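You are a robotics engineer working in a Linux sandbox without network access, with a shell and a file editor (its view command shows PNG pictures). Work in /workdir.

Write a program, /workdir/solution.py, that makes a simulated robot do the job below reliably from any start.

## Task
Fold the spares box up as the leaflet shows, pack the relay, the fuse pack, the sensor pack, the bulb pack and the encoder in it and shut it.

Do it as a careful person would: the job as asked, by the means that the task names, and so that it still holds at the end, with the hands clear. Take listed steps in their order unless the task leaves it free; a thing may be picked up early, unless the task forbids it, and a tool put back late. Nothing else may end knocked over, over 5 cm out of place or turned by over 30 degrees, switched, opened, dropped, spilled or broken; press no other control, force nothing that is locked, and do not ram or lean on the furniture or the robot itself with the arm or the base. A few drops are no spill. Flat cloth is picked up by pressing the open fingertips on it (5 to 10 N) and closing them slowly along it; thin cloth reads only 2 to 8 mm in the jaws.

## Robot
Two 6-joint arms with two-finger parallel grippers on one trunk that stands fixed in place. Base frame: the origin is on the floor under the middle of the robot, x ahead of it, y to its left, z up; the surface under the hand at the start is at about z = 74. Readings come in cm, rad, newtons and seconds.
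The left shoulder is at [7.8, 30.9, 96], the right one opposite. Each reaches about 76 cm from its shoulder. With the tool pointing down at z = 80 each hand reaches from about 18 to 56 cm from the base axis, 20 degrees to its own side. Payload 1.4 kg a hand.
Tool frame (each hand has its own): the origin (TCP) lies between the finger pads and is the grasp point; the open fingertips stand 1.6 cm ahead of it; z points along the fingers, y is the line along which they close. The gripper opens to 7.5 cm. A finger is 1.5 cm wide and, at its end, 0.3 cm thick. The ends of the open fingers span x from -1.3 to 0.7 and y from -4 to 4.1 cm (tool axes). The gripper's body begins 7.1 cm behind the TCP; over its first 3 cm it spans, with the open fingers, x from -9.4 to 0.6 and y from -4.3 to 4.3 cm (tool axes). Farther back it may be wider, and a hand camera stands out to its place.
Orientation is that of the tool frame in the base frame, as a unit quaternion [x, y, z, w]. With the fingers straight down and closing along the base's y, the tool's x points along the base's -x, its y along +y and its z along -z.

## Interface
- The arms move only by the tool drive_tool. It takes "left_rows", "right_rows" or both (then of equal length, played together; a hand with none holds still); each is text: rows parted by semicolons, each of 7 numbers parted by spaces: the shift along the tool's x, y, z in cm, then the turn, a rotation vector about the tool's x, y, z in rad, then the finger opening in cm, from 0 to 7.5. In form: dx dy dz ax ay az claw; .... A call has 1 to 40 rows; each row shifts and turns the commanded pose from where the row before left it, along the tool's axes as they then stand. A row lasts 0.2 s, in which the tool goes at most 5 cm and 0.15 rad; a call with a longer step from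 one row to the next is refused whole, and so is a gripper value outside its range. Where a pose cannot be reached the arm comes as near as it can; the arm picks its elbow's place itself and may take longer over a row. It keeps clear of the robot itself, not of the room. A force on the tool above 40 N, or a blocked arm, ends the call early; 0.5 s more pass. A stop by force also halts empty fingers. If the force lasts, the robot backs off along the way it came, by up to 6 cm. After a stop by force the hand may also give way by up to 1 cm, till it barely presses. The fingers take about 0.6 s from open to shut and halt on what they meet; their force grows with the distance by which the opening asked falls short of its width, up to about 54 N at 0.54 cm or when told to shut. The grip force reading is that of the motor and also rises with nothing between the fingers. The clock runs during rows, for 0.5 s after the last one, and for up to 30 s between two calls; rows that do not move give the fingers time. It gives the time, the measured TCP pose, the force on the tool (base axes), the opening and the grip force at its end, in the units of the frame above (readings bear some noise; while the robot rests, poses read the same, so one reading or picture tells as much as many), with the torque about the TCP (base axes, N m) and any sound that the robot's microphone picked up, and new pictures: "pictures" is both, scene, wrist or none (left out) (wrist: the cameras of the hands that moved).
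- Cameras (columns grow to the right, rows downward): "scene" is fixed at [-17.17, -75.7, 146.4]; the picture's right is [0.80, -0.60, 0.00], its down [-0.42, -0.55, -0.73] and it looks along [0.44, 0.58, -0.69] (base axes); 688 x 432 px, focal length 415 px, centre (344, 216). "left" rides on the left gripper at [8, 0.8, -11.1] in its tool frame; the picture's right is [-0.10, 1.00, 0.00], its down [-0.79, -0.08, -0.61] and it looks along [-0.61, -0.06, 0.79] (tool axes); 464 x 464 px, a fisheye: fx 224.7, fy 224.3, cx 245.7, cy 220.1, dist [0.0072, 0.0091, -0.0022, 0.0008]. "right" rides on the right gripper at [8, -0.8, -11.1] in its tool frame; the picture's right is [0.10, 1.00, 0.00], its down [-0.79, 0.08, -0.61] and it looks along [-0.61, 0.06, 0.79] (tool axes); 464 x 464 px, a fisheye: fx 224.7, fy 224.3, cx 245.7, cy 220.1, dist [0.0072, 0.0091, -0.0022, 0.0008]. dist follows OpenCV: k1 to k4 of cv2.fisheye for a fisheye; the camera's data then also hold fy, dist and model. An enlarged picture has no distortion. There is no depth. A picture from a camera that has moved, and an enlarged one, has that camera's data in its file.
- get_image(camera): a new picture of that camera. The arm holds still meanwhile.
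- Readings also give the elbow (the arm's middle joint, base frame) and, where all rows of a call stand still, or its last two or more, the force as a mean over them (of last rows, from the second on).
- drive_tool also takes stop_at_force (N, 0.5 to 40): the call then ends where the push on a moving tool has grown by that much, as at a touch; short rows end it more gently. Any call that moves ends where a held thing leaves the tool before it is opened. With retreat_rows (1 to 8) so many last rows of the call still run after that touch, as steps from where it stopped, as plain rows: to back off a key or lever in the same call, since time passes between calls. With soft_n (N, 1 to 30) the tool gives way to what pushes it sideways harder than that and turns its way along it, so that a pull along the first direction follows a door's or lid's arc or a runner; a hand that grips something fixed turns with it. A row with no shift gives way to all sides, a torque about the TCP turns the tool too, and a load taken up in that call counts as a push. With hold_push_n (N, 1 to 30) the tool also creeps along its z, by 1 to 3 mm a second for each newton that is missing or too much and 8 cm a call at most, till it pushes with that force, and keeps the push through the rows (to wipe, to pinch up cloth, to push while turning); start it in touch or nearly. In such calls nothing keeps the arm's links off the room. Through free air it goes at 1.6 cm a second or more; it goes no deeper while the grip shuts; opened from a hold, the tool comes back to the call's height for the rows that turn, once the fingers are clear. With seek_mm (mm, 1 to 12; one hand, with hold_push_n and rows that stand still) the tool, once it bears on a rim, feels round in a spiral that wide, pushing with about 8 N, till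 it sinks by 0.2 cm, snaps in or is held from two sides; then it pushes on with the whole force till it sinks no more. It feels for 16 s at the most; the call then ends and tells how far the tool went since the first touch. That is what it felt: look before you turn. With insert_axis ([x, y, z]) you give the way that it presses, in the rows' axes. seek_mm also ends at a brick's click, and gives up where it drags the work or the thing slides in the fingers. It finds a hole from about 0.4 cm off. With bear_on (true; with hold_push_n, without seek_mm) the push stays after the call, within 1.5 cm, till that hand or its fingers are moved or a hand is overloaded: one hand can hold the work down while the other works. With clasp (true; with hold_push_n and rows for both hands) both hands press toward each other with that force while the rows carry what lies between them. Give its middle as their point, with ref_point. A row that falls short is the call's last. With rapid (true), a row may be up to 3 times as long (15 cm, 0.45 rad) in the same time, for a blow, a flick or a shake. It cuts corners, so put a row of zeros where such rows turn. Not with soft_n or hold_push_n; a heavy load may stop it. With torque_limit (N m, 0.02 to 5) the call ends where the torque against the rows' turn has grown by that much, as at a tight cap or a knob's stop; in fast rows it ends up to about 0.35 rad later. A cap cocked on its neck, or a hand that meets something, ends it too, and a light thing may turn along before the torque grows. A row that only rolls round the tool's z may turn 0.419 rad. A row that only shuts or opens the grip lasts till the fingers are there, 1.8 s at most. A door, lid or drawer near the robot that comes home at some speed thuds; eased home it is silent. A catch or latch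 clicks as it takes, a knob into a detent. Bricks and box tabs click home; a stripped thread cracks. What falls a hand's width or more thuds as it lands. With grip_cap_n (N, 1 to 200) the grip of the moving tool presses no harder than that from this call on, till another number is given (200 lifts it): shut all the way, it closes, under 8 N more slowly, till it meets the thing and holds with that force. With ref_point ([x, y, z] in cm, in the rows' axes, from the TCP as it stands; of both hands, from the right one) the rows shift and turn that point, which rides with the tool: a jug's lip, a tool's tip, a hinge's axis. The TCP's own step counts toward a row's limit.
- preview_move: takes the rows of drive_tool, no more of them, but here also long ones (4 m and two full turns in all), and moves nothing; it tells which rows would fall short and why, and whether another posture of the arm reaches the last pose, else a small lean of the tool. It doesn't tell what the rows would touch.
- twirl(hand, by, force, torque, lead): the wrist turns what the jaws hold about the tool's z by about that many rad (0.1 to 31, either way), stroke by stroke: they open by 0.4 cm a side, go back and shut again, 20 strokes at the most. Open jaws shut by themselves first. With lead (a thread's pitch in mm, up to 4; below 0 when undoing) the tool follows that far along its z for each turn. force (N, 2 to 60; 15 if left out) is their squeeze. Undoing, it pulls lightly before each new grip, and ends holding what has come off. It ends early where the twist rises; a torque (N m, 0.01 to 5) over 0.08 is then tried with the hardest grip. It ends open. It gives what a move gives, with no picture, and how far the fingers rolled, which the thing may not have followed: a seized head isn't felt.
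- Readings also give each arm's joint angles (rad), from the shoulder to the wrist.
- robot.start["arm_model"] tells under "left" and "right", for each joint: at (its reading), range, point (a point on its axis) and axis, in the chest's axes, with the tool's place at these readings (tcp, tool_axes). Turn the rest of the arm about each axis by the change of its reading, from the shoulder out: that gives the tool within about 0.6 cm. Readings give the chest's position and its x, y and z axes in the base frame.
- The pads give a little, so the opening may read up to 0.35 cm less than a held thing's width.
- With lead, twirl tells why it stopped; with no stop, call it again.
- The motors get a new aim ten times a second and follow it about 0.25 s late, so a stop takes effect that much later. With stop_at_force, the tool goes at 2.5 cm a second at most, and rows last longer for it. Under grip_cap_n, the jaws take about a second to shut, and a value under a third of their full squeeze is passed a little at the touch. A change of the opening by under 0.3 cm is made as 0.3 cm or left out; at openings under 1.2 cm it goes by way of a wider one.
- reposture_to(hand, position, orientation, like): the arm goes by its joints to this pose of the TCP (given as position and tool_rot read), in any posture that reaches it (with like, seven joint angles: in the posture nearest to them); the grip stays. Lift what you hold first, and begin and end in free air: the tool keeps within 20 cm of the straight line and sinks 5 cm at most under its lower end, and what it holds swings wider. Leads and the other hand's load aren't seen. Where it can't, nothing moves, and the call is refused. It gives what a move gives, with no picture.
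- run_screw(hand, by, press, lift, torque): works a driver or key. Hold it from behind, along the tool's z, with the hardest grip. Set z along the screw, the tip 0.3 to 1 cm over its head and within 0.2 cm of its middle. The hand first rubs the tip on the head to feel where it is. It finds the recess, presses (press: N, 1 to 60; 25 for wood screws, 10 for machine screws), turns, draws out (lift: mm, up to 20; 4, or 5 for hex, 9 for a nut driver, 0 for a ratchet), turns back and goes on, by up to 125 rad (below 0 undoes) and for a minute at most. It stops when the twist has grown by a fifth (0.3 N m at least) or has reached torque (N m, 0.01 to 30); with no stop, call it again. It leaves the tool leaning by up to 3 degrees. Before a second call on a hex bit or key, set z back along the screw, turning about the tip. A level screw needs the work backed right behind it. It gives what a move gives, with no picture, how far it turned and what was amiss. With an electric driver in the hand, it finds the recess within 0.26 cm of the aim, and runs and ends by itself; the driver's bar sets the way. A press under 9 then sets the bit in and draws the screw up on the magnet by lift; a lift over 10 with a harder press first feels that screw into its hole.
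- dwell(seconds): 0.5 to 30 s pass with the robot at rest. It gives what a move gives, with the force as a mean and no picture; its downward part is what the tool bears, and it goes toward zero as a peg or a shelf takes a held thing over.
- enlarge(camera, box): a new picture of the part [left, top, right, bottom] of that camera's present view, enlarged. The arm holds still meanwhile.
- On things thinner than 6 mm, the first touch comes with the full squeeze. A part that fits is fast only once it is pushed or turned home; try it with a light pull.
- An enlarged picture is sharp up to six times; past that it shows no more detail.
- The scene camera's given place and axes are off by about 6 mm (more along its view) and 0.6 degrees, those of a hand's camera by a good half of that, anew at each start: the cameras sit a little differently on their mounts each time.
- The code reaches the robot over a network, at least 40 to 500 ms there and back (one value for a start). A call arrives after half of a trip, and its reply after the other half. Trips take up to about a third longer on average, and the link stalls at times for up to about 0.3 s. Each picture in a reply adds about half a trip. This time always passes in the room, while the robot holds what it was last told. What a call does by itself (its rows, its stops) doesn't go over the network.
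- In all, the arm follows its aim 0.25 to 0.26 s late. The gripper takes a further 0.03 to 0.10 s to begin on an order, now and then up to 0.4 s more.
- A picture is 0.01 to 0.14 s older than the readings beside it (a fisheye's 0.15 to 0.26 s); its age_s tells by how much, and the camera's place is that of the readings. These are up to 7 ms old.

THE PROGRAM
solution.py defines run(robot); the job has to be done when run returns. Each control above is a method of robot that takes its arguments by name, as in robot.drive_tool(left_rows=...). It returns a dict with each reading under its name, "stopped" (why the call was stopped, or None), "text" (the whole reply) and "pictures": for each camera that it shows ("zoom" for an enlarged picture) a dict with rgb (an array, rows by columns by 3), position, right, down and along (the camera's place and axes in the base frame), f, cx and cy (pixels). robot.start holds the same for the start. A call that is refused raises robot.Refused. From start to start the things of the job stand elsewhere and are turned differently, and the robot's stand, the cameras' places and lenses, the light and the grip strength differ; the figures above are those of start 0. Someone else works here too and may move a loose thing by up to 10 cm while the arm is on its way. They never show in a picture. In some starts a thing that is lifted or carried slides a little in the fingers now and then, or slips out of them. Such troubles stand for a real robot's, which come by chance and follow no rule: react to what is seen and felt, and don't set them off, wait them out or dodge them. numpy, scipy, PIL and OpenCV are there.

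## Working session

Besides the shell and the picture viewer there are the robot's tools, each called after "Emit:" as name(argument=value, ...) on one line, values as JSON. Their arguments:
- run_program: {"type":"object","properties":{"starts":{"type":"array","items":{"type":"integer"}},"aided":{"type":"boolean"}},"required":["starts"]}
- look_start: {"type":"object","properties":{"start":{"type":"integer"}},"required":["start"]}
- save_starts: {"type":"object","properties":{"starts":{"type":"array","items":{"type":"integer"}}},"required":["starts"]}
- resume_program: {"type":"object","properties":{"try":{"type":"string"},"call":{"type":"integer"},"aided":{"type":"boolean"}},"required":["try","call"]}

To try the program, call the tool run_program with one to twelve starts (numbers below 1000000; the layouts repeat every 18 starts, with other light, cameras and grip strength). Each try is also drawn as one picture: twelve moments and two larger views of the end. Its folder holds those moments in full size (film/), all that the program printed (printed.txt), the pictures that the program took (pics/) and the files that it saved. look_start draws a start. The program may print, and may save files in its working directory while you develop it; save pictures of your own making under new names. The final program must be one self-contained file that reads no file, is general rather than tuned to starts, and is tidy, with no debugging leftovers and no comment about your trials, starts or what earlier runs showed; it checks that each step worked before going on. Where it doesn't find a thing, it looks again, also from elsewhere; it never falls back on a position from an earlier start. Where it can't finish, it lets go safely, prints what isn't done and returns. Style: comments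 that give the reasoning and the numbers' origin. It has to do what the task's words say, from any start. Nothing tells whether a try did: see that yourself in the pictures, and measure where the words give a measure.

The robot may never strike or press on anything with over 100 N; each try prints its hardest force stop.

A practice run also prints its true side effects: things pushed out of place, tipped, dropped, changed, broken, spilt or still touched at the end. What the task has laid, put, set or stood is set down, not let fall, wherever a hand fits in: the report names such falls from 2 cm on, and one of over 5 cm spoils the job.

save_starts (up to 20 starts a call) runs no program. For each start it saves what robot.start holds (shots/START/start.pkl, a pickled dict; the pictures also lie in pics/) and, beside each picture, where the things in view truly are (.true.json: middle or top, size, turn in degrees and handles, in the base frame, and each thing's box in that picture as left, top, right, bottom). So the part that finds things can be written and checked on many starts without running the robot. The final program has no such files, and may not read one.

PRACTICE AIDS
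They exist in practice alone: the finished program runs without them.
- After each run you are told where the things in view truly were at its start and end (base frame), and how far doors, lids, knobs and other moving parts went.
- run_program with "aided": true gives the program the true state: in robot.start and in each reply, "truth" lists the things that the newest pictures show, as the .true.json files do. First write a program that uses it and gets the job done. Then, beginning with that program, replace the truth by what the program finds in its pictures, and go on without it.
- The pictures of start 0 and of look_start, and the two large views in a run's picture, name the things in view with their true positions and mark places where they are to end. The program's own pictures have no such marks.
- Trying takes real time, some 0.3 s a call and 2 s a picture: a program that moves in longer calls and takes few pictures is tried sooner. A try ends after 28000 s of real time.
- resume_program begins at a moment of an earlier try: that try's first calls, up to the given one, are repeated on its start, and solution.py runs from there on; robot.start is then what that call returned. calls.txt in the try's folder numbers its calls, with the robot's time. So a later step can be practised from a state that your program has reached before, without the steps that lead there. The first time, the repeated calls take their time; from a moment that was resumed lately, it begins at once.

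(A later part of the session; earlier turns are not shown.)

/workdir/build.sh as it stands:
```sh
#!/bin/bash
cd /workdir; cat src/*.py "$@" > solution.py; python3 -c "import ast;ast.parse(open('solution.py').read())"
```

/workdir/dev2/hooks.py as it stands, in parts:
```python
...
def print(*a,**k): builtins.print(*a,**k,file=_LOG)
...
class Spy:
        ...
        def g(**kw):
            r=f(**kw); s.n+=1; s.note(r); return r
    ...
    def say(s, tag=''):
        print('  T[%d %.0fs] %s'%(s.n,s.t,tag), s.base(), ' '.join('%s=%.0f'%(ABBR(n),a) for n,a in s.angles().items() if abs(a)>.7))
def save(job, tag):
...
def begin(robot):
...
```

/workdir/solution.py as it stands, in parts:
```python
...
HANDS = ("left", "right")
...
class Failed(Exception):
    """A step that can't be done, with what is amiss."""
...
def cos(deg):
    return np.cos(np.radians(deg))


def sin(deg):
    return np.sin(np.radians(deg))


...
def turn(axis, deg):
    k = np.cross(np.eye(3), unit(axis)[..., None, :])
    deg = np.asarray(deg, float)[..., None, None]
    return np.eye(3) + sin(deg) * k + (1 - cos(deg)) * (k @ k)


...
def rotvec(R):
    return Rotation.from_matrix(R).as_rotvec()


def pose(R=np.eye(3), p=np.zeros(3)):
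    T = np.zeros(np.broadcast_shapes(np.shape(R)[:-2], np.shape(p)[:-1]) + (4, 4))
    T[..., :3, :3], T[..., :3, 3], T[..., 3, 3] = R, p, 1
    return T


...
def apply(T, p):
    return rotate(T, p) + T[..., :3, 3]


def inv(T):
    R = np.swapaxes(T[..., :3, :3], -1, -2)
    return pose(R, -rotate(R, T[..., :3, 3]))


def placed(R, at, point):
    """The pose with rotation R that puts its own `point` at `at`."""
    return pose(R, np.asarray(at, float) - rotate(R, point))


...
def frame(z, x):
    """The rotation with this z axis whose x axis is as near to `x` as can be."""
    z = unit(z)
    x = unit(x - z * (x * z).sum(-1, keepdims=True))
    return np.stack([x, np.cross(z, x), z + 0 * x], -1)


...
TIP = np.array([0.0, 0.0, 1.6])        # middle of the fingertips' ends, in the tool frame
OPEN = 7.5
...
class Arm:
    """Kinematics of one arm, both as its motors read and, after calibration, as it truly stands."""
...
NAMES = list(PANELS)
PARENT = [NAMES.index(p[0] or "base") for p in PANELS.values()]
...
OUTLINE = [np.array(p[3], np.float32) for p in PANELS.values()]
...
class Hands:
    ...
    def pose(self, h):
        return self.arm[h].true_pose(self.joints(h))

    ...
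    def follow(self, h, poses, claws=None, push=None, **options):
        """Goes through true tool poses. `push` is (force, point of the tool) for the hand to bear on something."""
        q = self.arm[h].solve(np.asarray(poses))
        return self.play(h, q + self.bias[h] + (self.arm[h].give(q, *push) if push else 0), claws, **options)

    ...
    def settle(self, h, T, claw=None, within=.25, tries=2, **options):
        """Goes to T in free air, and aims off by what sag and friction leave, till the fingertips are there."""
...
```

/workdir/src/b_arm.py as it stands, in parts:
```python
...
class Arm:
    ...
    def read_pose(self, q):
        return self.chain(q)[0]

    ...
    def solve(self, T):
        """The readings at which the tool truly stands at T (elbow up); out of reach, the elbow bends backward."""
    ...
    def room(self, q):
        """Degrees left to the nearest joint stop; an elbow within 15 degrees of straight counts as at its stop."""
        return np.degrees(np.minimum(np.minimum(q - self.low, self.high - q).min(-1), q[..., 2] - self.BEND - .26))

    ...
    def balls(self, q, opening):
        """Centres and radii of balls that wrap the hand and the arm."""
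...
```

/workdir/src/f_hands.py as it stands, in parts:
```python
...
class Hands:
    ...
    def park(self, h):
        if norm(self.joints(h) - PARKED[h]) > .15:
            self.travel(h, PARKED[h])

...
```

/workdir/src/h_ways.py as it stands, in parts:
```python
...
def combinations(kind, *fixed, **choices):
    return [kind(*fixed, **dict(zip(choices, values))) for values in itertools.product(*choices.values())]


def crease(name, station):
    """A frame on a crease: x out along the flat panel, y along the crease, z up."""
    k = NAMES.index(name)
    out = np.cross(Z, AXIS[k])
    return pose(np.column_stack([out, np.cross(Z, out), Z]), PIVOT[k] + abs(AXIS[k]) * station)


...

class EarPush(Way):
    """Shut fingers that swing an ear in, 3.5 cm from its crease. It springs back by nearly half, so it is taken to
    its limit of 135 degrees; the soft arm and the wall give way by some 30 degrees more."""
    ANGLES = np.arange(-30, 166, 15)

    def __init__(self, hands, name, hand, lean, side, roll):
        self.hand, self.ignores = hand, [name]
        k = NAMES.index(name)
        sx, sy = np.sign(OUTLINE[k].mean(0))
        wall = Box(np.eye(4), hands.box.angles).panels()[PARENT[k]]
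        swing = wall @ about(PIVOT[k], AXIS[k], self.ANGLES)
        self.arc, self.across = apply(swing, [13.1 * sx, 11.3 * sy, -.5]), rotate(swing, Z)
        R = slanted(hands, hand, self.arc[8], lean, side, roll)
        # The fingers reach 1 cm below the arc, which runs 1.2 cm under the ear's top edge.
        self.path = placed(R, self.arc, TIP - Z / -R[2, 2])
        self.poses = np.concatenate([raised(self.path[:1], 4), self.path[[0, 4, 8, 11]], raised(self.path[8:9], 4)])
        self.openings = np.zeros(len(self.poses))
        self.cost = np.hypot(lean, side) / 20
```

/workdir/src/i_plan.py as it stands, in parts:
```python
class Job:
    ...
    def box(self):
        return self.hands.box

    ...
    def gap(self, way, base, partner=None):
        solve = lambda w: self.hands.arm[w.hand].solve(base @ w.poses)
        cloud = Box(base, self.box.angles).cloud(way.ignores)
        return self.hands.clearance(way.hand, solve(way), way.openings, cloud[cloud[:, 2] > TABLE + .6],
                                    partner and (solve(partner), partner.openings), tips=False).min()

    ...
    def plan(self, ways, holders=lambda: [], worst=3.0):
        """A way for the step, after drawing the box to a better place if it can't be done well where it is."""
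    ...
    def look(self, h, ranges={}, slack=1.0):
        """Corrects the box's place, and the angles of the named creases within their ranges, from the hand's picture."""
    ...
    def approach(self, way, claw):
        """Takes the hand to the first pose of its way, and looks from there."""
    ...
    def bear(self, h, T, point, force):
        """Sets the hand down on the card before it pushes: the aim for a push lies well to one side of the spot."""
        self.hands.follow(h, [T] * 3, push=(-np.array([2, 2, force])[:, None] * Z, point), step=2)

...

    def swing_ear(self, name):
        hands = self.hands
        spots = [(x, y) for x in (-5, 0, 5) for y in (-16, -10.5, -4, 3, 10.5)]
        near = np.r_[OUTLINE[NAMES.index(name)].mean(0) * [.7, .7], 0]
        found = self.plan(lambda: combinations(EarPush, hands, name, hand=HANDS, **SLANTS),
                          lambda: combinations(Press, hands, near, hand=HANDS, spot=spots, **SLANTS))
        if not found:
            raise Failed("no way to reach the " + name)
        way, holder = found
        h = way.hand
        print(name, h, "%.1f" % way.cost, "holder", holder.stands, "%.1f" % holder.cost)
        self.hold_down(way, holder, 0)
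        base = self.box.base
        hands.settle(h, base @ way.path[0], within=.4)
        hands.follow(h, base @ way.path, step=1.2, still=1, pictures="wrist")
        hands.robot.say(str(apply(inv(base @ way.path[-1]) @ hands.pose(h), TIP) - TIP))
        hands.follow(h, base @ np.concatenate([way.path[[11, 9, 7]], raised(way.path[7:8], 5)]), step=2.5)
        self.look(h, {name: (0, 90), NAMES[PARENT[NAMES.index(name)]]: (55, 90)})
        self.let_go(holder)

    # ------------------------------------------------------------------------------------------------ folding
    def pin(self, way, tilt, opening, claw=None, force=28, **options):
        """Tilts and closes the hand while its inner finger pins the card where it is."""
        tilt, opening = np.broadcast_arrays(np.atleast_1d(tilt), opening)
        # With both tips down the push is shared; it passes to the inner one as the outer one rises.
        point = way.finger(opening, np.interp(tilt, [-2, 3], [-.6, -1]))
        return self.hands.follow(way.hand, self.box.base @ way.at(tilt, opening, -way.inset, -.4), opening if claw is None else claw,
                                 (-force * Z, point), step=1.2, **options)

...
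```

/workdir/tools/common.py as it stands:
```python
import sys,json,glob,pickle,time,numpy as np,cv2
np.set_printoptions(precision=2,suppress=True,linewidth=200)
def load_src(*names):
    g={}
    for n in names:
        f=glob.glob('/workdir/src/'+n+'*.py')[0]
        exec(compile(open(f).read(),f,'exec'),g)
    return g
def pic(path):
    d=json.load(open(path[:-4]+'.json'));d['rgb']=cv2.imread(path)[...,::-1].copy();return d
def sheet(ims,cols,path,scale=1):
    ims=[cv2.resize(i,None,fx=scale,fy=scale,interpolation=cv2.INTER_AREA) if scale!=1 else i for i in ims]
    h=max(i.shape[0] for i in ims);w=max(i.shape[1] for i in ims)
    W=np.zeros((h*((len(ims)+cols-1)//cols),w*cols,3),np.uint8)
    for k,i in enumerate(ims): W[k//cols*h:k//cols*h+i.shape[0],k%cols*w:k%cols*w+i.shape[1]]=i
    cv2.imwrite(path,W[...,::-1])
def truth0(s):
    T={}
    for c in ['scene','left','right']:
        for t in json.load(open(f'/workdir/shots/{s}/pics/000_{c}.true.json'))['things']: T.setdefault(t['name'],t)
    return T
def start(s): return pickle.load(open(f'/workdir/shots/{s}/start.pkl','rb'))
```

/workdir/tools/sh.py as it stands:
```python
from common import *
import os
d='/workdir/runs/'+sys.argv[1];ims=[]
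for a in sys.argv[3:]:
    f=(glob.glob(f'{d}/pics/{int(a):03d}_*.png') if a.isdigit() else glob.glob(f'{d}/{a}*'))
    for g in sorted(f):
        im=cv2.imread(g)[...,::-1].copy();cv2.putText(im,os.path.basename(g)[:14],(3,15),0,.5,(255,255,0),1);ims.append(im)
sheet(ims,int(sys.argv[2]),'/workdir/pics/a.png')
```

Emit:
resume_program(try="020_start17", call=95, aided=true)

```text
start 17: the program ran to its end; ended at 253 s after 25 calls; force stops 0; side effects: spares is still touched; spares right back ear is still touched; picture: runs/021_start17/film.png
truly, at the start (base frame, cm): spares box middle [39.9, -12.5, 74.1], turned 154.0 degrees; relay middle [29.3, 21.8, 75.1], turned 90.0 degrees; spares box inside top [39.8, -12.7, 74.3], turned 154.0 degrees; fuse pack middle [22.9, 12.3, 74.9], turned 36.0 degrees; sensor pack middle [33.9, 12.2, 75.1], turned 84.0 degrees; bulb pack middle [66.1, 18.2, 75.0], turned -96.0 degrees; encoder middle [55.9, 17.6, 75.2], turned 4.0 degrees; spares box right side middle [29.0, -7.2, 74.1], turned to 0.0 degrees (shut 90.0, open 0.0); processor middle [41.1, 28.2, 76.0], turned -90.0 degrees; processor fan middle [30.1, 31.0, 74.7], turned -90.0 degrees; spares box right front ear middle [33.8, 2.4, 74.1], turned to -0.0 degrees (shut 90.0, open 0.0); spares box right back ear middle [24.4, -16.6, 74.1], turned to 0.0 degrees (shut 90.0, open 0.0); coin cell middle [47.1, 28.2, 76.0], turned -90.0 degrees; spares box front wall middle [44.5, -3.0, 74.1], turned to -0.0 degrees (shut 90.0, open 0.0); spares box back wall middle [35.2, -22.0, 74.1], turned to -0.0 degrees (shut 90.0, open 0.0); spares box wall top middle [45.7, -0.6, 74.1], turned to -0.0 degrees (shut 90.0, open 0.0)
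truly, at the end (base frame, cm): spares box middle [38.7, -12.4, 74.1], turned 154.0 degrees; relay middle [29.3, 21.8, 75.1], turned 90.0 degrees; spares box inside top [38.6, -12.5, 74.3], turned 154.0 degrees; fuse pack middle [22.9, 12.3, 74.9], turned 36.0 degrees; sensor pack middle [33.9, 12.2, 75.1], turned 84.0 degrees; bulb pack middle [66.1, 18.2, 75.0], turned -96.0 degrees; encoder middle [55.9, 17.6, 75.2], turned 4.0 degrees; spares box right back ear middle [26.2, -18.0, 76.4], turned to 5.8 degrees (shut 90.0, open 0.0); spares box front wall middle [43.3, -2.9, 74.2], turned to 0.6 degrees (shut 90.0, open 0.0); spares box wall top middle [44.5, -0.4, 74.2], turned to -0.0 degrees (shut 90.0, open 0.0); spares box right side middle [30.6, -8.4, 76.5], turned to 105.4 degrees (shut 90.0, open 0.0); spares box back wall middle [34.0, -21.9, 74.1], turned to 0.0 degrees (shut 90.0, open 0.0); spares box right front ear middle [35.3, 1.3, 76.5], turned to -1.0 degrees (shut 90.0, open 0.0); spares box inner wall middle [45.7, 2.0, 74.2], turned to 0.0 degrees (shut 90.0, open 0.0); spares box left side middle [48.1, -17.0, 76.4], turned to 70.2 degrees (shut 90.0, open 0.0); spares box left front ear middle [52.8, -7.3, 76.4], turned to -0.4 degrees (shut 90.0, open 0.0)
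truly, parts that move: spares box right side turns from 90 (shut) to 0 (open) degrees: 0 at the start, 0 to 138.8 on the way, 105.4 at the end; spares box right front ear turns from 90 (shut) to 0 (open) degrees: -0 at the start, -8.1 to -0 on the way, -1 at the end; spares box right back ear turns from 90 (shut) to 0 (open) degrees: 0 at the start, -8 to 15.6 on the way, 5.8 at the end; spares box front wall turns from 90 (shut) to 0 (open) degrees: -0 at the start, -0 to 0.6 on the way, 0.6 at the end; spares box back wall turns from 90 (shut) to 0 (open) degrees: -0 at the start, -2.2 to 0.3 on the way, 0 at the end; spares box wall top turns from 90 (shut) to 0 (open) degrees: -0 at the start, -0 to -0 on the way, -0 at the end; spares box inner wall turns from 90 (shut) to 0 (open) degrees: 0 at the start, 0 to 0 on the way, 0 at the end; spares box left front ear turns from 90 (shut) to 0 (open) degrees: -0 at the start, -0.4 to -0 on the way, -0.4 at the end
```

```bash
cd /workdir && cut -c1-200 runs/021_start17/log.txt | sed 's/  */ /g'; ls runs/021_start17/film runs/021_start17/pics | tr '\n' ' ' | sed 's/[0-9a-z_]*.json//g'
```

```text
restored /workdir/runs/020_start17/ck_95_sides.pkl 0.000
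0.0 [[ 0. -4. 0.15]] 1.5771562699998358
 look[101 229s] r ok d [ 0.17 -0.21 -0.05] 0.1 at [ 37.7 -12.1] 153 true (38.6, -12.4, 74.1, 154.0, 0) Rside=73/72 Rfe=-1/-1 Rbe=-1/-1 Lside=71/70 cpu0.2
CK 104 atear 232s
0 0 [11.16 11.3 2.14] [ 0.17 0.23 -0.13] [ 2. -1. -2.] T[105 233s] (38.6, -12.4, 74.1, 154.0, 0) Rbe=6 Rside=73 Rfe=-1 Lside=70
0 3 [11.16 11.3 2.14] [-0.78 0.25 0.03] [ 1. -1. -2.] T[106 234s] (38.6, -12.4, 74.1, 154.0, 0) Rbe=10 Rside=80 Rfe=-1 Lside=70
0 6 [11.16 11.3 2.14] [-1.99 0.18 0.24] [ 2. 1. -2.] T[107 236s] (38.6, -12.4, 74.1, 154.0, 0) Rbe=14 Rside=89 Rfe=-1 Lside=70
15 6 [10.28 11.31 2.42] [-1.79 -0.14 0.17] [ 3. 1. -1.] T[108 237s] (38.6, -12.4, 74.1, 154.0, 0) Rbe=16 Rside=97 Rfe=-1 Lside=70
30 6 [ 9.44 11.08 2.68] [-1.04 -0.23 0.16] [6. 3. 1.] T[109 238s] (38.7, -12.4, 74.2, 154.0, 0) Rbe=16 Rside=99 Rfe=-1 Lside=70
45 6 [ 8.67 10.63 2.92] [-0.37 -0.06 0.07] [5. 6. 0.] T[110 240s] (38.7, -12.4, 74.2, 154.0, 0) Rbe=16 back=-1 Rside=101 Rfe=-1 Lside=70
60 6 [8.05 9.99 3.12] [ 0.25 -0.02 0.07] [6. 8. 1.] T[111 241s] (38.7, -12.4, 74.2, 154.0, 0) Rbe=16 Rside=102 back=-2 Rfe=-1 Lside=70
75 6 [7.6 9.2 3.26] [ 0.9 -0.14 0.11] [ 6. 10. 0.] T[112 242s] (38.7, -12.4, 74.2, 154.0, 0) Rbe=15 Rside=104 back=-2 Rfe=-1 Lside=70
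90 6 [7.36 8.32 3.33] [1.33 0.19 0.12] [ 5. 10. 1.] T[113 244s] (38.7, -12.4, 74.2, 154.0, 1) Rbe=15 Rside=104 back=-2 Rfe=-1 Lside=70
105 6 [7.35 7.4 3.34] [1.69 0.28 0.1 ] [3. 9. 2.] T[114 245s] (38.7, -12.4, 74.2, 154.0, 0) Rbe=15 Rside=103 Rfe=-1 back=-2 Lside=70
120 6 [7.57 6.51 3.27] [ 1.95 -0.6 0.17] [2. 5. 3.] T[115 246s] (38.7, -12.3, 74.2, 154.0, 0) Rbe=15 Rside=99 Rfe=-1 Lside=70
135 6 [8. 5.71 3.13] [ 1.8 -1.41 0.11] [2. 6. 1.] T[116 247s] (38.7, -12.3, 74.1, 154.0, 0) Rside=98 Rbe=2 Rfe=-1 Lside=70
150 6 [8.61 5.06 2.94] [ 2.03 -1.04 0.04] [1. 4. 2.] T[117 249s] (38.7, -12.3, 74.1, 154.0, 0) Rside=89 Rbe=2 Rfe=-1 Lside=70
150 0 [8.61 5.06 2.94] [ 0.76 -0.44 0.08] [ 2. 3. -0.] T[118 250s] (38.7, -12.3, 74.1, 154.0, 0) Rside=101 Rbe=2 Rfe=-1 Lside=70
90 0 [7.36 8.32 3.33] [ 0.83 -0.98 -0.03] [ 2. -5. -1.] T[119 252s] (38.7, -12.4, 74.1, 154.0, 0) Rbe=2 Rside=117 Rfe=-1 Lside=70
60 0 [8.05 9.99 3.12] [ 0.78 -0.55 -0.09] [ 2. -4. -0.] T[120 253s] (38.7, -12.4, 74.1, 154.0, 0) Rbe=6 Rside=106 Rfe=-1 Lside=70
runs/021_start17/film: 00_93s.png 01_115s.png 02_136s.png 03_154s.png 04_184s.png 05_223s.png 06_236s.png 07_240s.png 08_244s.png 09_246s.png 10_250s.png 11_253s.png  runs/021_start17/pics:  125_right.png  132_right.png  136_scene.png  137_scene.png  138_scene.png  139_scene.png  140_scene.png  141_scene.png  142_scene.png  143_scene.png  144_scene.png  145_scene.png  146_scene.png  147_scene.png  148_scene.png  149_scene.png  150_scene.png  151_scene.png 
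```

```bash
cd /workdir/tools && cat plan_view.py; ls ../pics
```

```text
from common import *
globals().update(load_src('a','b','c','d'))
ims=[]
for s in range(18):
    st=start(s);T=truth0(s)
    S=4;im=np.full((100*S,140*S,3),255,np.uint8)
    P=lambda p:(int((70-p[1])*S),int((95-p[0])*S))
    # top view from scene
    v=View(st['pictures']['scene'])
    gx,gy=np.meshgrid(95-np.arange(100*S)/S,70-np.arange(140*S)/S,indexing='ij')
    G=np.stack([gx,gy,gx*0+74],-1)
    im=sample(np.asarray(st['pictures']['scene']['rgb']),v.pixel(G)).copy()
    b=Box(pose(turn(Z,T['spares box']['yaw']),T['spares box']['centre']))
    for k,o in enumerate(OUTLINE):
        cv2.polylines(im,[np.array([P(p) for p in apply(b.base,np.c_[o,o[:,0]*0])])],True,(255,255,0),1)
    for n,t in T.items():
        if 'spares' in n or 'centre' not in t or 'size' not in t: continue
        c=np.array([[1,1,0],[1,-1,0],[-1,-1,0],[-1,1,0]])*np.array(t['size'])/2
        cv2.polylines(im,[np.array([P(p) for p in apply(pose(turn(Z,t['yaw']),t['centre']),c)])],True,(255,0,0) if n in('relay','fuse pack','sensor pack','bulb pack','encoder') else (0,0,0),1)
    for y in(30,-30):
        cv2.circle(im,P((6,y)),3,(0,255,0),-1);cv2.circle(im,P((6,y)),48*S,(0,255,0),1)
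    cv2.putText(im,str(s),(5,20),0,.7,(255,0,0),2)
    ims.append(im)
sheet(ims[:9],3,'/workdir/pics/a.png');sheet(ims[9:],3,'/workdir/pics/b.png')
a.png
b.png
leaf.png
```

```bash
cd /workdir/tools && python3 plan_view.py
```

```text
(no output)
```

View /workdir/pics/a.png

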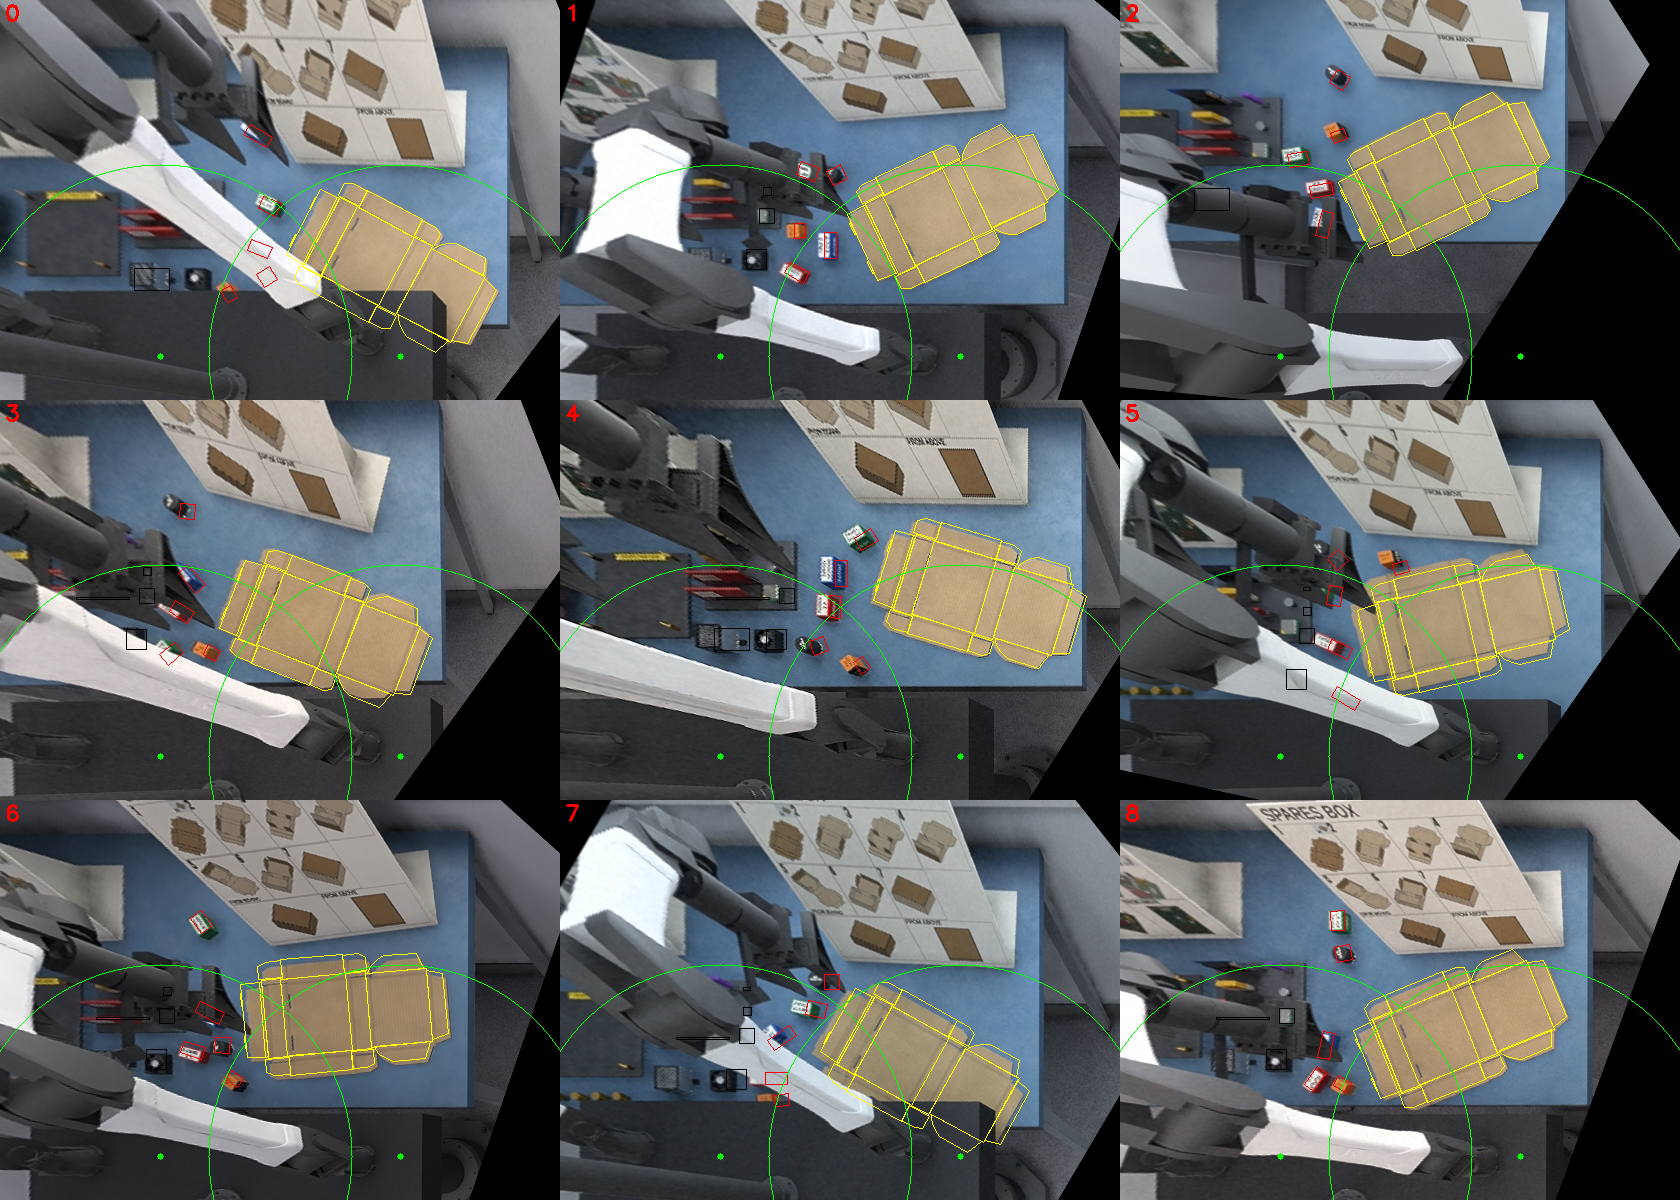

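View /workdir/pics/b.png

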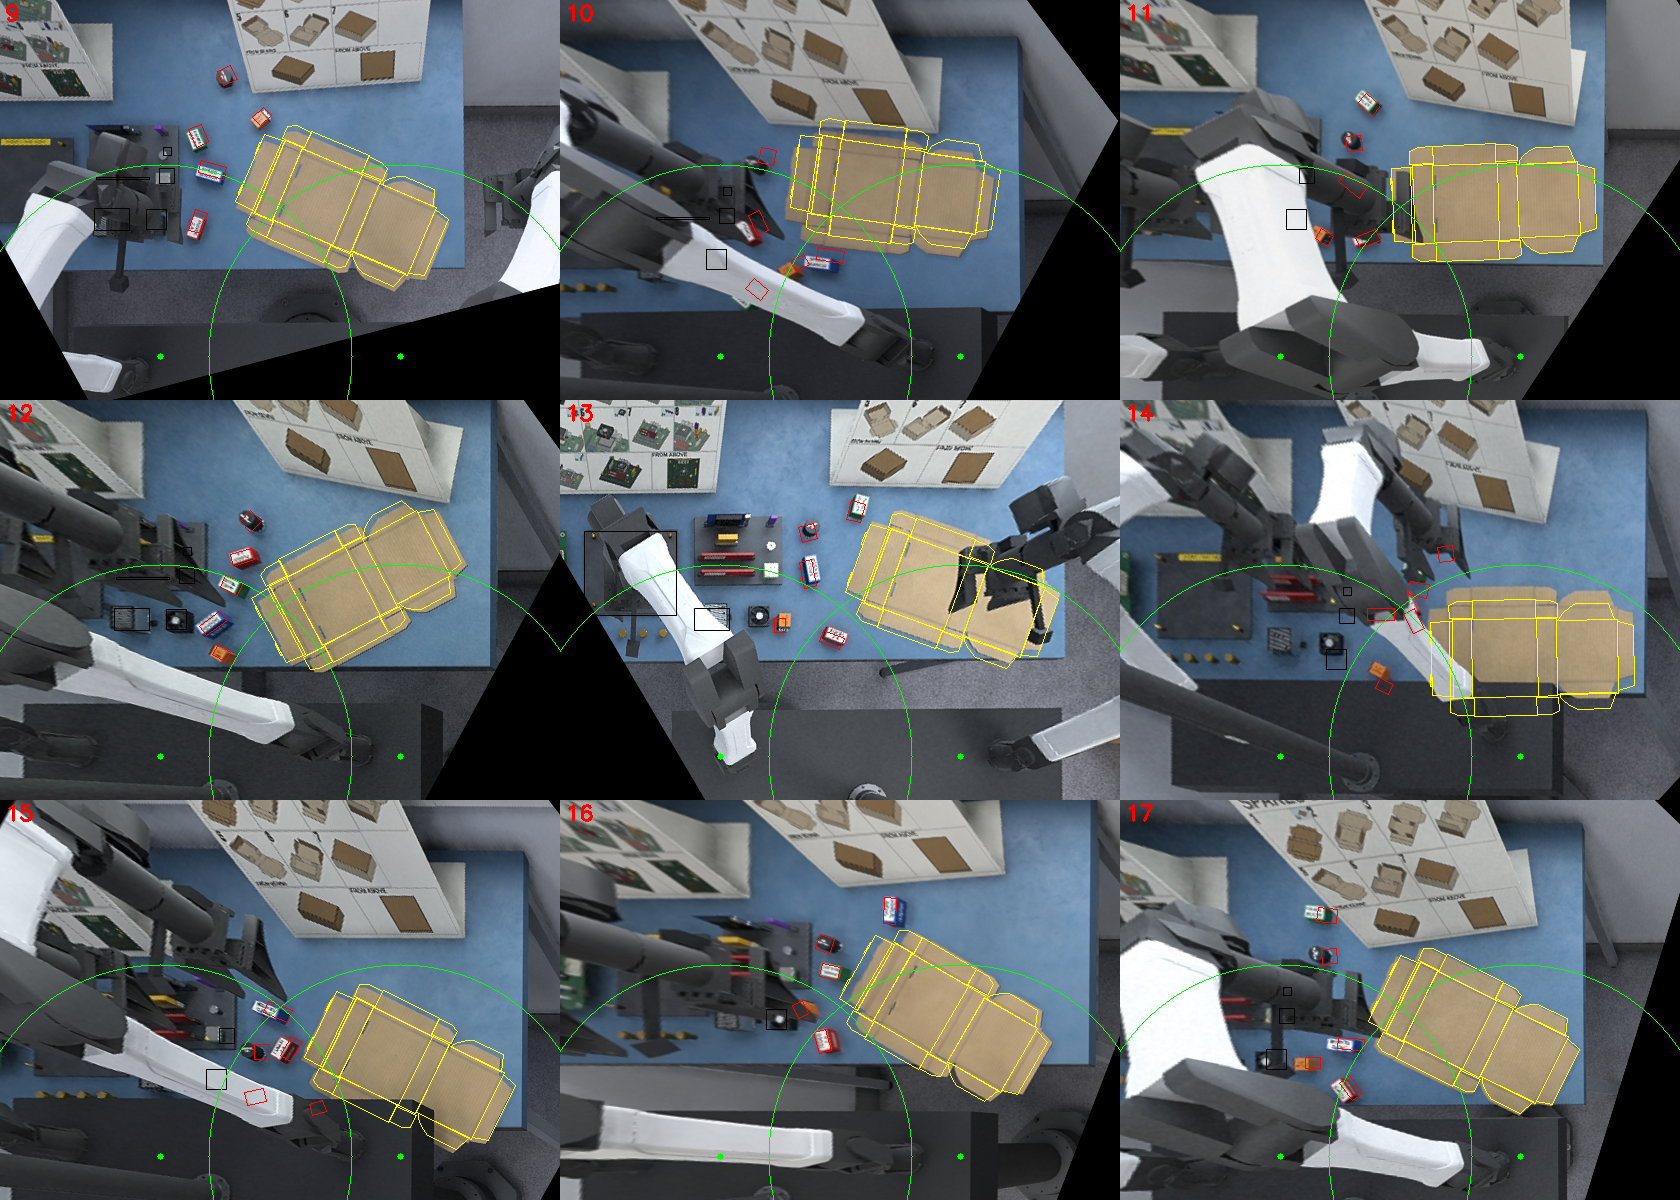

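```bash
cd /workdir && python3 - <<'EOF'
import re
s=open('src/h_ways.py').read()
i=s.index('class EarPush')
s=s[:i]+'''class Swing(Way):
    """Swings an ear in with one hand. Pushed from outside, the side wall would lean in and jam the ear on the card
    under it, so one finger stands close inside the wall, backs it and pins the base, and the other goes round it."""
    # The ear's angle, the heading of the closing line from the wall's direction, and the opening: the outer finger
    # meets the ear 3 to 4 cm from its crease. The ear springs back by nearly half, so it is taken to its limit.
    ANGLE, HEADING, OPENING = np.array([[-10, 0, 45, 90, 135, 150], [-42, -34, -17, -3, 35, 45], [OPEN, 7.2, 5.3, 3.1, 1.3, .7]])
    TILT = 6                           # lifts the moving finger over the card's edges

    def __init__(self, name, hand, sign, lean):
        self.name, self.hand, self.sign, self.lean = name, hand, sign, lean
        self.wall = NAMES[PARENT[NAMES.index(name)]]
        self.mirror = np.r_[np.sign(OUTLINE[NAMES.index(name)].mean(0)), 1]
        self.stands = np.array([[8.2, 5, .15]]) * self.mirror
        angles = np.array([-10, -10, 45, 90, 150, 45])
        self.poses, self.openings = self.at(angles, [7, 0, 0, 0, 0, 7]), self.opening(angles)
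        self.ignores, self.cost = [name, self.wall], abs(lean - 16) / 16

    def opening(self, angle):
        return np.interp(angle, self.ANGLE, self.OPENING)

    def finger(self, angle):
        return TIP - np.asarray(self.sign * self.opening(angle) / 2)[..., None] * Y

    def at(self, angle, height):
        """A finger is a plate with one upright and one sloping edge; leaning by 16 degrees makes the two alike."""
        way = np.interp(angle, self.ANGLE, self.HEADING)[..., None]
        across = self.sign * (cos(way) * Y - sin(way) * X) * self.mirror
        R = frame(-Z, np.cross(Z, across)) @ turn(X, -self.sign * self.TILT) @ turn(Y, -self.lean)
        return placed(R, self.stands[0] + (np.asarray(height)[..., None] + .5 * sin(self.lean)) * Z, self.finger(angle))
'''
open('src/h_ways.py','w').write(s)
s=open('src/i_plan.py').read()
i=s.index('    def swing_ear');j=s.index('    # ------------------------------------------------------------------------------------------------ folding')
s=s[:i]+'''    def swing_ear(self, name):
        hands = self.hands
        found = self.plan(lambda: combinations(Swing, name, hand=HANDS, sign=[1, -1], lean=[8, 16, 24]))
        if not found:
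            raise Failed("no way to reach the " + name)
        way, h = found[0], found[0].hand
        print(name, h, way.sign, way.lean)
        self.approach(way, OPEN)
        base = self.box.base
        hands.settle(h, base @ way.at(-10, 4.5), within=.2)
        hands.settle(h, base @ way.at(-10, 1), within=.2)
        self.bear(h, base @ way.at(-10, -.5), way.finger(-10), 28)
        for a in ([0, 22, 45], [60, 75, 90], [100, 112], [124, 135], [150]):
            a = np.array(a)
            hands.follow(h, base @ way.at(a, -.5), way.opening(a), (-28 * Z, way.finger(a)), step=1.5, still=1, grip_cap_n=20, pictures="both")
            M = inv(base) @ hands.pose(h)
            print("   ", a[-1], apply(M, TIP - way.sign * hands.opening(h) / 2 * Y) - way.stands[0], "%.2f %.0f" % (hands.opening(h), hands.now[h + "_gripper_force"]),
                  np.degrees(rotvec(M[:3, :3] @ way.at(a[-1], 0)[:3, :3].T)), end="")
            hands.robot.say()
        a = np.array([135, 112, 90, 65, 45])
        hands.follow(h, base @ way.at(a, -.5), way.opening(a), (-15 * Z, way.finger(a)), step=2.5, grip_cap_n=200)
        hands.follow(h, base @ way.at(np.array([45, 45]), [2, 7]))
        self.look(h, {name: (0, 90), way.wall: (55, 90)})

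'''+s[j:]
open('src/i_plan.py','w').write(s)
EOF
cat > dev2/x3.py <<'EOF'

def run(robot):
    job,tag=begin(robot);job.hands.robot.cheat=True
    try:
        for name in ('right back ear','left back ear','left front ear','right front ear'):
            job.swing_ear(name)
        save(job,'ears')
    except Exception: print(traceback.format_exc()[-900:])
EOF
./build.sh dev2/hooks.py dev2/x3.py; cd /tmp; python3 - <<'EOF'
exec(open('/workdir/solution.py').read());print=builtins.print
for sg in (1,-1):
    w=Swing('right back ear','right',sg,16);T=w.at(0,0);op=w.opening(0)
    print(T[:3,:3].T, apply(T,TIP+sg*op/2*Y),apply(T,TIP-sg*op/2*Y))
st=pickle.load(open('/workdir/shots/0/start.pkl','rb'));a=Arm(st,'right');print(np.degrees(a.low),np.degrees(a.high))
EOF
```

```text
[[-0.78  0.56 -0.27]
 [ 0.56  0.82  0.1 ]
 [ 0.28 -0.07 -0.96]] [12.2  10.94  1.04] [8.2  5.   0.29]
[[ 0.81 -0.51 -0.27]
 [-0.56 -0.82 -0.1 ]
 [-0.17  0.24 -0.96]] [12.2  10.94  1.04] [8.2  5.   0.29]
[-148.  -88.    2.  -88.  -88. -118.] [173. 118. 175.  88.  88. 118.]
```

Emit:
resume_program(try="020_start17", call=95, aided=true)

```text
start 17: the program ran to its end; ended at 274 s after 36 calls; force stops 0; side effects: none; picture: runs/022_start17/film.png
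truly, at the start (base frame, cm): spares box middle [39.9, -12.5, 74.1], turned 154.0 degrees; relay middle [29.3, 21.8, 75.1], turned 90.0 degrees; spares box inside top [39.8, -12.7, 74.3], turned 154.0 degrees; fuse pack middle [22.9, 12.3, 74.9], turned 36.0 degrees; sensor pack middle [33.9, 12.2, 75.1], turned 84.0 degrees; bulb pack middle [66.1, 18.2, 75.0], turned -96.0 degrees; encoder middle [55.9, 17.6, 75.2], turned 4.0 degrees; spares box right side middle [29.0, -7.2, 74.1], turned to 0.0 degrees (shut 90.0, open 0.0); processor middle [41.1, 28.2, 76.0], turned -90.0 degrees; processor fan middle [30.1, 31.0, 74.7], turned -90.0 degrees; spares box right front ear middle [33.8, 2.4, 74.1], turned to -0.0 degrees (shut 90.0, open 0.0); spares box right back ear middle [24.4, -16.6, 74.1], turned to 0.0 degrees (shut 90.0, open 0.0); coin cell middle [47.1, 28.2, 76.0], turned -90.0 degrees; spares box front wall middle [44.5, -3.0, 74.1], turned to -0.0 degrees (shut 90.0, open 0.0); spares box back wall middle [35.2, -22.0, 74.1], turned to -0.0 degrees (shut 90.0, open 0.0); spares box wall top middle [45.7, -0.6, 74.1], turned to -0.0 degrees (shut 90.0, open 0.0)
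truly, at the end (base frame, cm): spares box middle [35.2, -12.0, 74.2], turned 155.0 degrees; spares box inside top [35.1, -12.1, 74.3], turned 155.0 degrees; fuse pack middle [22.9, 12.3, 74.9], turned 36.0 degrees; sensor pack middle [33.9, 12.2, 75.1], turned 84.0 degrees; bulb pack middle [66.1, 18.2, 75.0], turned -96.0 degrees; encoder middle [55.9, 17.6, 75.2], turned 4.0 degrees; spares box right back ear middle [23.2, -17.0, 77.1], turned to 46.7 degrees (shut 90.0, open 0.0); spares box right side middle [25.7, -7.5, 76.4], turned to 68.1 degrees (shut 90.0, open 0.0); spares box left side middle [44.7, -16.4, 76.4], turned to 69.8 degrees (shut 90.0, open 0.0); spares box left back ear middle [40.2, -25.9, 76.4], turned to -0.4 degrees (shut 90.0, open 0.0); spares box back wall middle [30.7, -21.5, 74.2], turned to -0.2 degrees (shut 90.0, open 0.0); spares box right lid wing middle [16.3, -26.2, 74.2], turned to 0.0 degrees (shut 90.0, open 0.0); spares box lid middle [26.4, -30.6, 74.1], turned to 0.1 degrees (shut 90.0, open 0.0); spares box left front ear middle [49.3, -6.7, 76.4], turned to -0.4 degrees (shut 90.0, open 0.0); spares box left lid wing middle [36.3, -35.6, 74.2], turned to 0.0 degrees (shut 90.0, open 0.0); spares box front wall middle [39.7, -2.4, 74.2], turned to 0.1 degrees (shut 90.0, open 0.0)
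truly, parts that move: spares box right side turns from 90 (shut) to 0 (open) degrees: 0 at the start, 0 to 88 on the way, 68.1 at the end; spares box right front ear turns from 90 (shut) to 0 (open) degrees: -0 at the start, -1.1 to -0 on the way, -0.9 at the end; spares box right back ear turns from 90 (shut) to 0 (open) degrees: 0 at the start, -1.1 to 81.3 on the way, 46.7 at the end; spares box front wall turns from 90 (shut) to 0 (open) degrees: -0 at the start, -0 to 0.2 on the way, 0.1 at the end; spares box back wall turns from 90 (shut) to 0 (open) degrees: -0 at the start, -0.2 to 0.3 on the way, -0.2 at the end; spares box wall top turns from 90 (shut) to 0 (open) degrees: -0 at the start, -0 to -0 on the way, 0 at the end; spares box left side turns from 90 (shut) to 0 (open) degrees: 70.2 at the start, 69.8 to 70.2 on the way, 69.8 at the end; spares box left back ear turns from 90 (shut) to 0 (open) degrees: -0.4 at the start, -0.4 to -0.4 on the way, -0.4 at the end
```

```bash
cd /workdir && cat > tools/log.sh <<'EOF'
#!/bin/bash
cut -c1-${2:-230} /workdir/runs/$1/log.txt | sed 's/out \[[^]]*\] //; s/  */ /g; s/, 74\.[0-9],/,/; s/ [LR][fb]e=-*[01]\/-*[01]?*//g; s/ [LR][fb]e=-*[01]\b//g; s/ cpu[0-9.]*//'
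EOF
chmod +x tools/log.sh; tools/log.sh 022_start17
```

```text
restored /workdir/runs/020_start17/ck_95_sides.pkl 0.000
right back ear left -1 8
 look[98 225s] l ok d [-0.05 -0.02 -0.06] 0.1 at [ 37.8 -12.4] 153 true (38.6, -12.4, 154.0, 0) back=1/-0 Rside=72/72 Lside=71/70
 45 [ 0.25 -0.52 -0.91] 5.25 0 [-2.76 0.66 -2.32] T[106 235s] (38.6, -12.4, 154.0, 0) Rbe=48 Rside=88 Lside=70
 90 [ 0.23 -0.48 -0.87] 4.07 0 [ -3.22 0.42 -12.38] T[107 237s] (38.6, -12.4, 154.0, 0) Rbe=70 Rside=87 Lside=70
 112 [ 0.26 -0.45 -0.85] 3.63 16 [ -3.46 -0.29 -30.36] T[108 238s] (38.6, -12.4, 154.0, 0) Rbe=81 Rside=88 Lside=70
 135 [ 0.26 -0.45 -0.85] 3.63 16 [ -3.43 -0.89 -49.77] T[109 239s] (38.6, -12.4, 154.0, 0) Rbe=81 Rside=88 Lside=70
 150 [ 0.26 -0.45 -0.85] 3.63 17 [ -3.38 -1.2 -59.77] T[110 240s] (38.6, -12.4, 154.0, 0) Rbe=81 Rside=88 Lside=70
 look[113 246s] l ok d [3.25 0.91 0.04] 1.5 at [ 34.5 -11.7] 155 true (35.2, -12.0, 155.0, 0) Rside=70/68 Rbe=41/47 Lside=71/70
left back ear right -1 16
 look[115 251s] r ok d [ 0.06 0.21 -0.01] -0.2 at [ 34.4 -11.9] 155 true (35.2, -12.0, 155.0, 0) Rside=68/68 Rbe=47/47 Lside=71/70
 45 [-1. 1.09 8.05] 7.22 0 [-0.38 0.49 19.1 ] T[123 259s] (35.2, -12.0, 155.0, 0) Rbe=47 Rside=68 Lside=70
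 90 [-1.62 0.45 8.37] 4.51 0 [-2.21 0.74 18.34] T[124 261s] (35.2, -12.0, 155.0, 0) Rbe=47 Lside=70 Rside=68
 112 [-2.4 0.05 8.44] 2.15 0 [-4.51 1.8 18.29] T[125 263s] (35.2, -12.0, 155.0, 0) Rbe=47 Lside=70 Rside=68
 135 [-3.1 -1.13 8.78] 1.22 0 [-6.82 3.33 18.16] T[126 265s] (35.2, -12.0, 155.0, 0) Rbe=47 Lside=70 Rside=68
 150 [-3.47 -1.91 8.89] 0.85 0 [-7.78 4.75 17.95] T[127 267s] (35.2, -12.0, 155.0, 0) Rbe=47 Lside=70 Rside=68
 look[130 272s] r ok d [-0.19 -0.08 0.05] -0.3 at [ 34.6 -11.9] 154 true (35.2, -12.0, 155.0, 0) Rside=68/68 Rbe=47/47 Lside=71/70
left front ear right 1 16
Traceback (most recent call last):
 File "solution.py", line 1244, in run
 job.swing_ear(name)
 ~~~~~~~~~~~~~^^^^^^
 File "solution.py", line 1062, in swing_ear
 self.approach(way, OPEN)
 ~~~~~~~~~~~~~^^^^^^^^^^^
 File "solution.py", line 1016, in approach
 hands.travel(h, goal, claw, grip_cap_n=200)
 ~~~~~~~~~~~~^^^^^^^^^^^^^^^^^^^^^^^^^^^^^^^
 File "solution.py", line 703, in travel
 raise Failed("the %s hand did not get to its place %s" % (h, np.degrees(self.joints(h) - self.aim[h])))
<run_path>.Failed: the right hand did not get to its place [-18.83 -31.18 27.49 -22.27 16.79 -90.16]
```

```bash
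cd /workdir/tools && ls ../runs/022_start17/pics | grep png | tr '\n' ' '; python3 sh.py 022_start17 2 $(ls ../runs/022_start17/pics | grep scene.png | cut -c1-3 | sed -n '3p;8p')
```

```text
126_right.png 129_left.png 138_left.png 138_scene.png 139_left.png 139_scene.png 140_left.png 140_scene.png 141_left.png 141_scene.png 142_left.png 142_scene.png 145_left.png 147_right.png 156_right.png 156_scene.png 157_right.png 157_scene.png 158_right.png 158_scene.png 159_right.png 159_scene.png 160_right.png 160_scene.png 163_right.png 
```

View /workdir/pics/a.png

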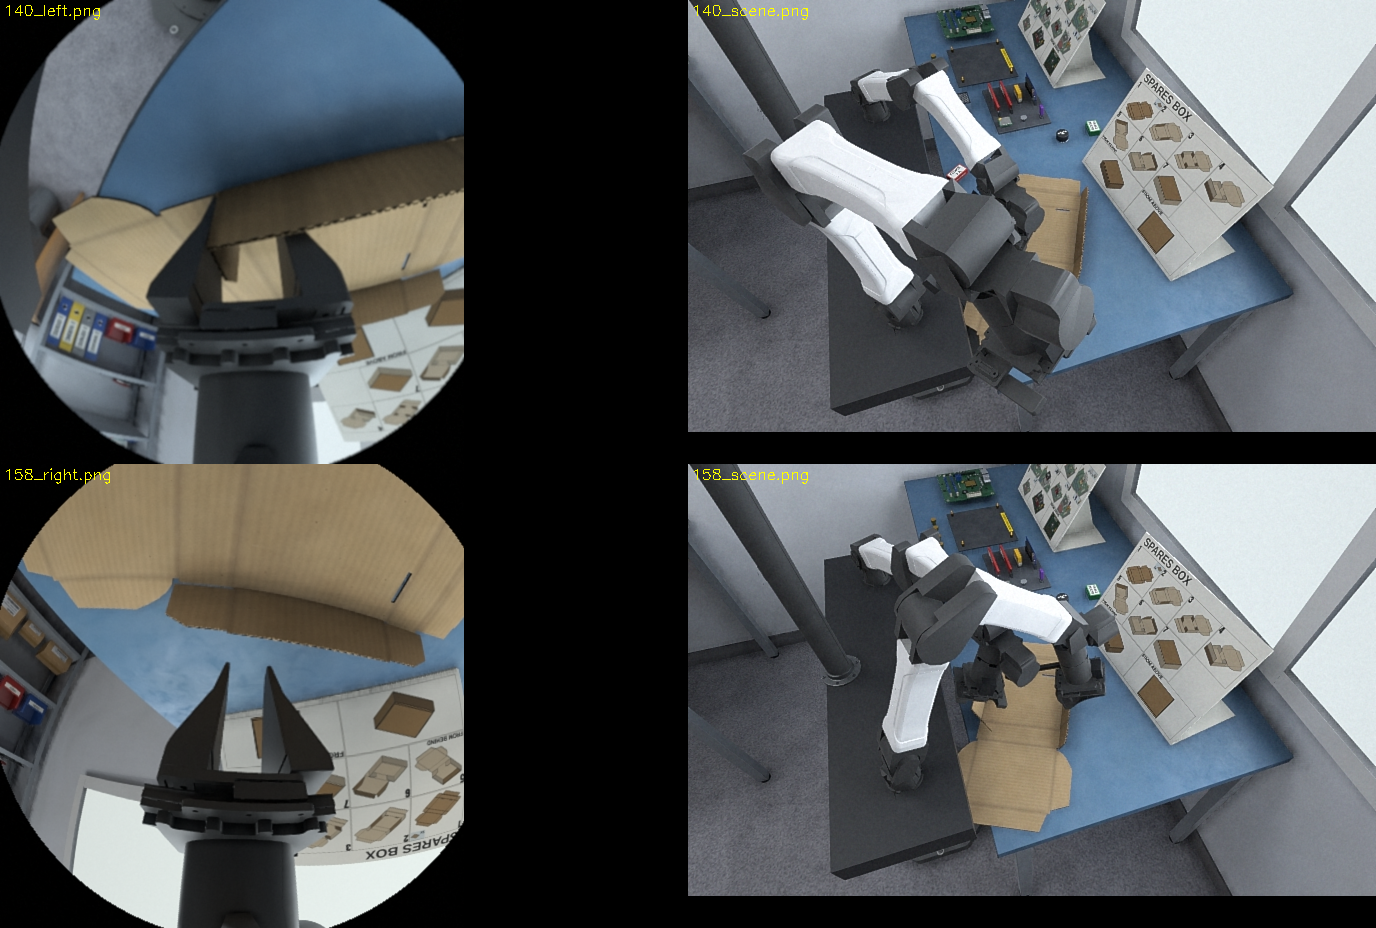

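```bash
cd /workdir && cat > dev2/x4.py <<'EOF'

def rows_of(arm,q):
    T=arm.read_pose(q);D=inv(T[:-1])@T[1:]
    return ";".join(" ".join("%.6f" % v for v in row) for row in np.c_[D[:, :3, 3], rotvec(D[:, :3, :3]), np.full(len(D),7.5)])
def run(robot):
    job,tag=begin(robot);H=job.hands;spy=H.robot
    try:
        H.park('right')
        w=Swing('right back ear','left',-1,8);arm=H.arm['left']
        goal=arm.solve(job.box.base@w.poses[0])
        q=np.vstack([np.linspace(H.aim['left'],goal,12),arm.solve(job.box.base@w.at(np.array([-10,0,45,60,75,90,100,112,124,135,150]),0))])
        r=spy.preview_move(left_rows=rows_of(arm,q));print({k:v for k,v in r.items() if k!='text'});print(r['text'])
        c,rr=arm.balls(q,3);g=H.room.gap(c)-rr
        print(g.min(1)[12:],g.argmin(1)[12:]);print(np.degrees(q[12:]).round())
    except Exception: print(traceback.format_exc()[-900:])
EOF
./build.sh dev2/hooks.py dev2/x4.py
```

```text
(no output)
```

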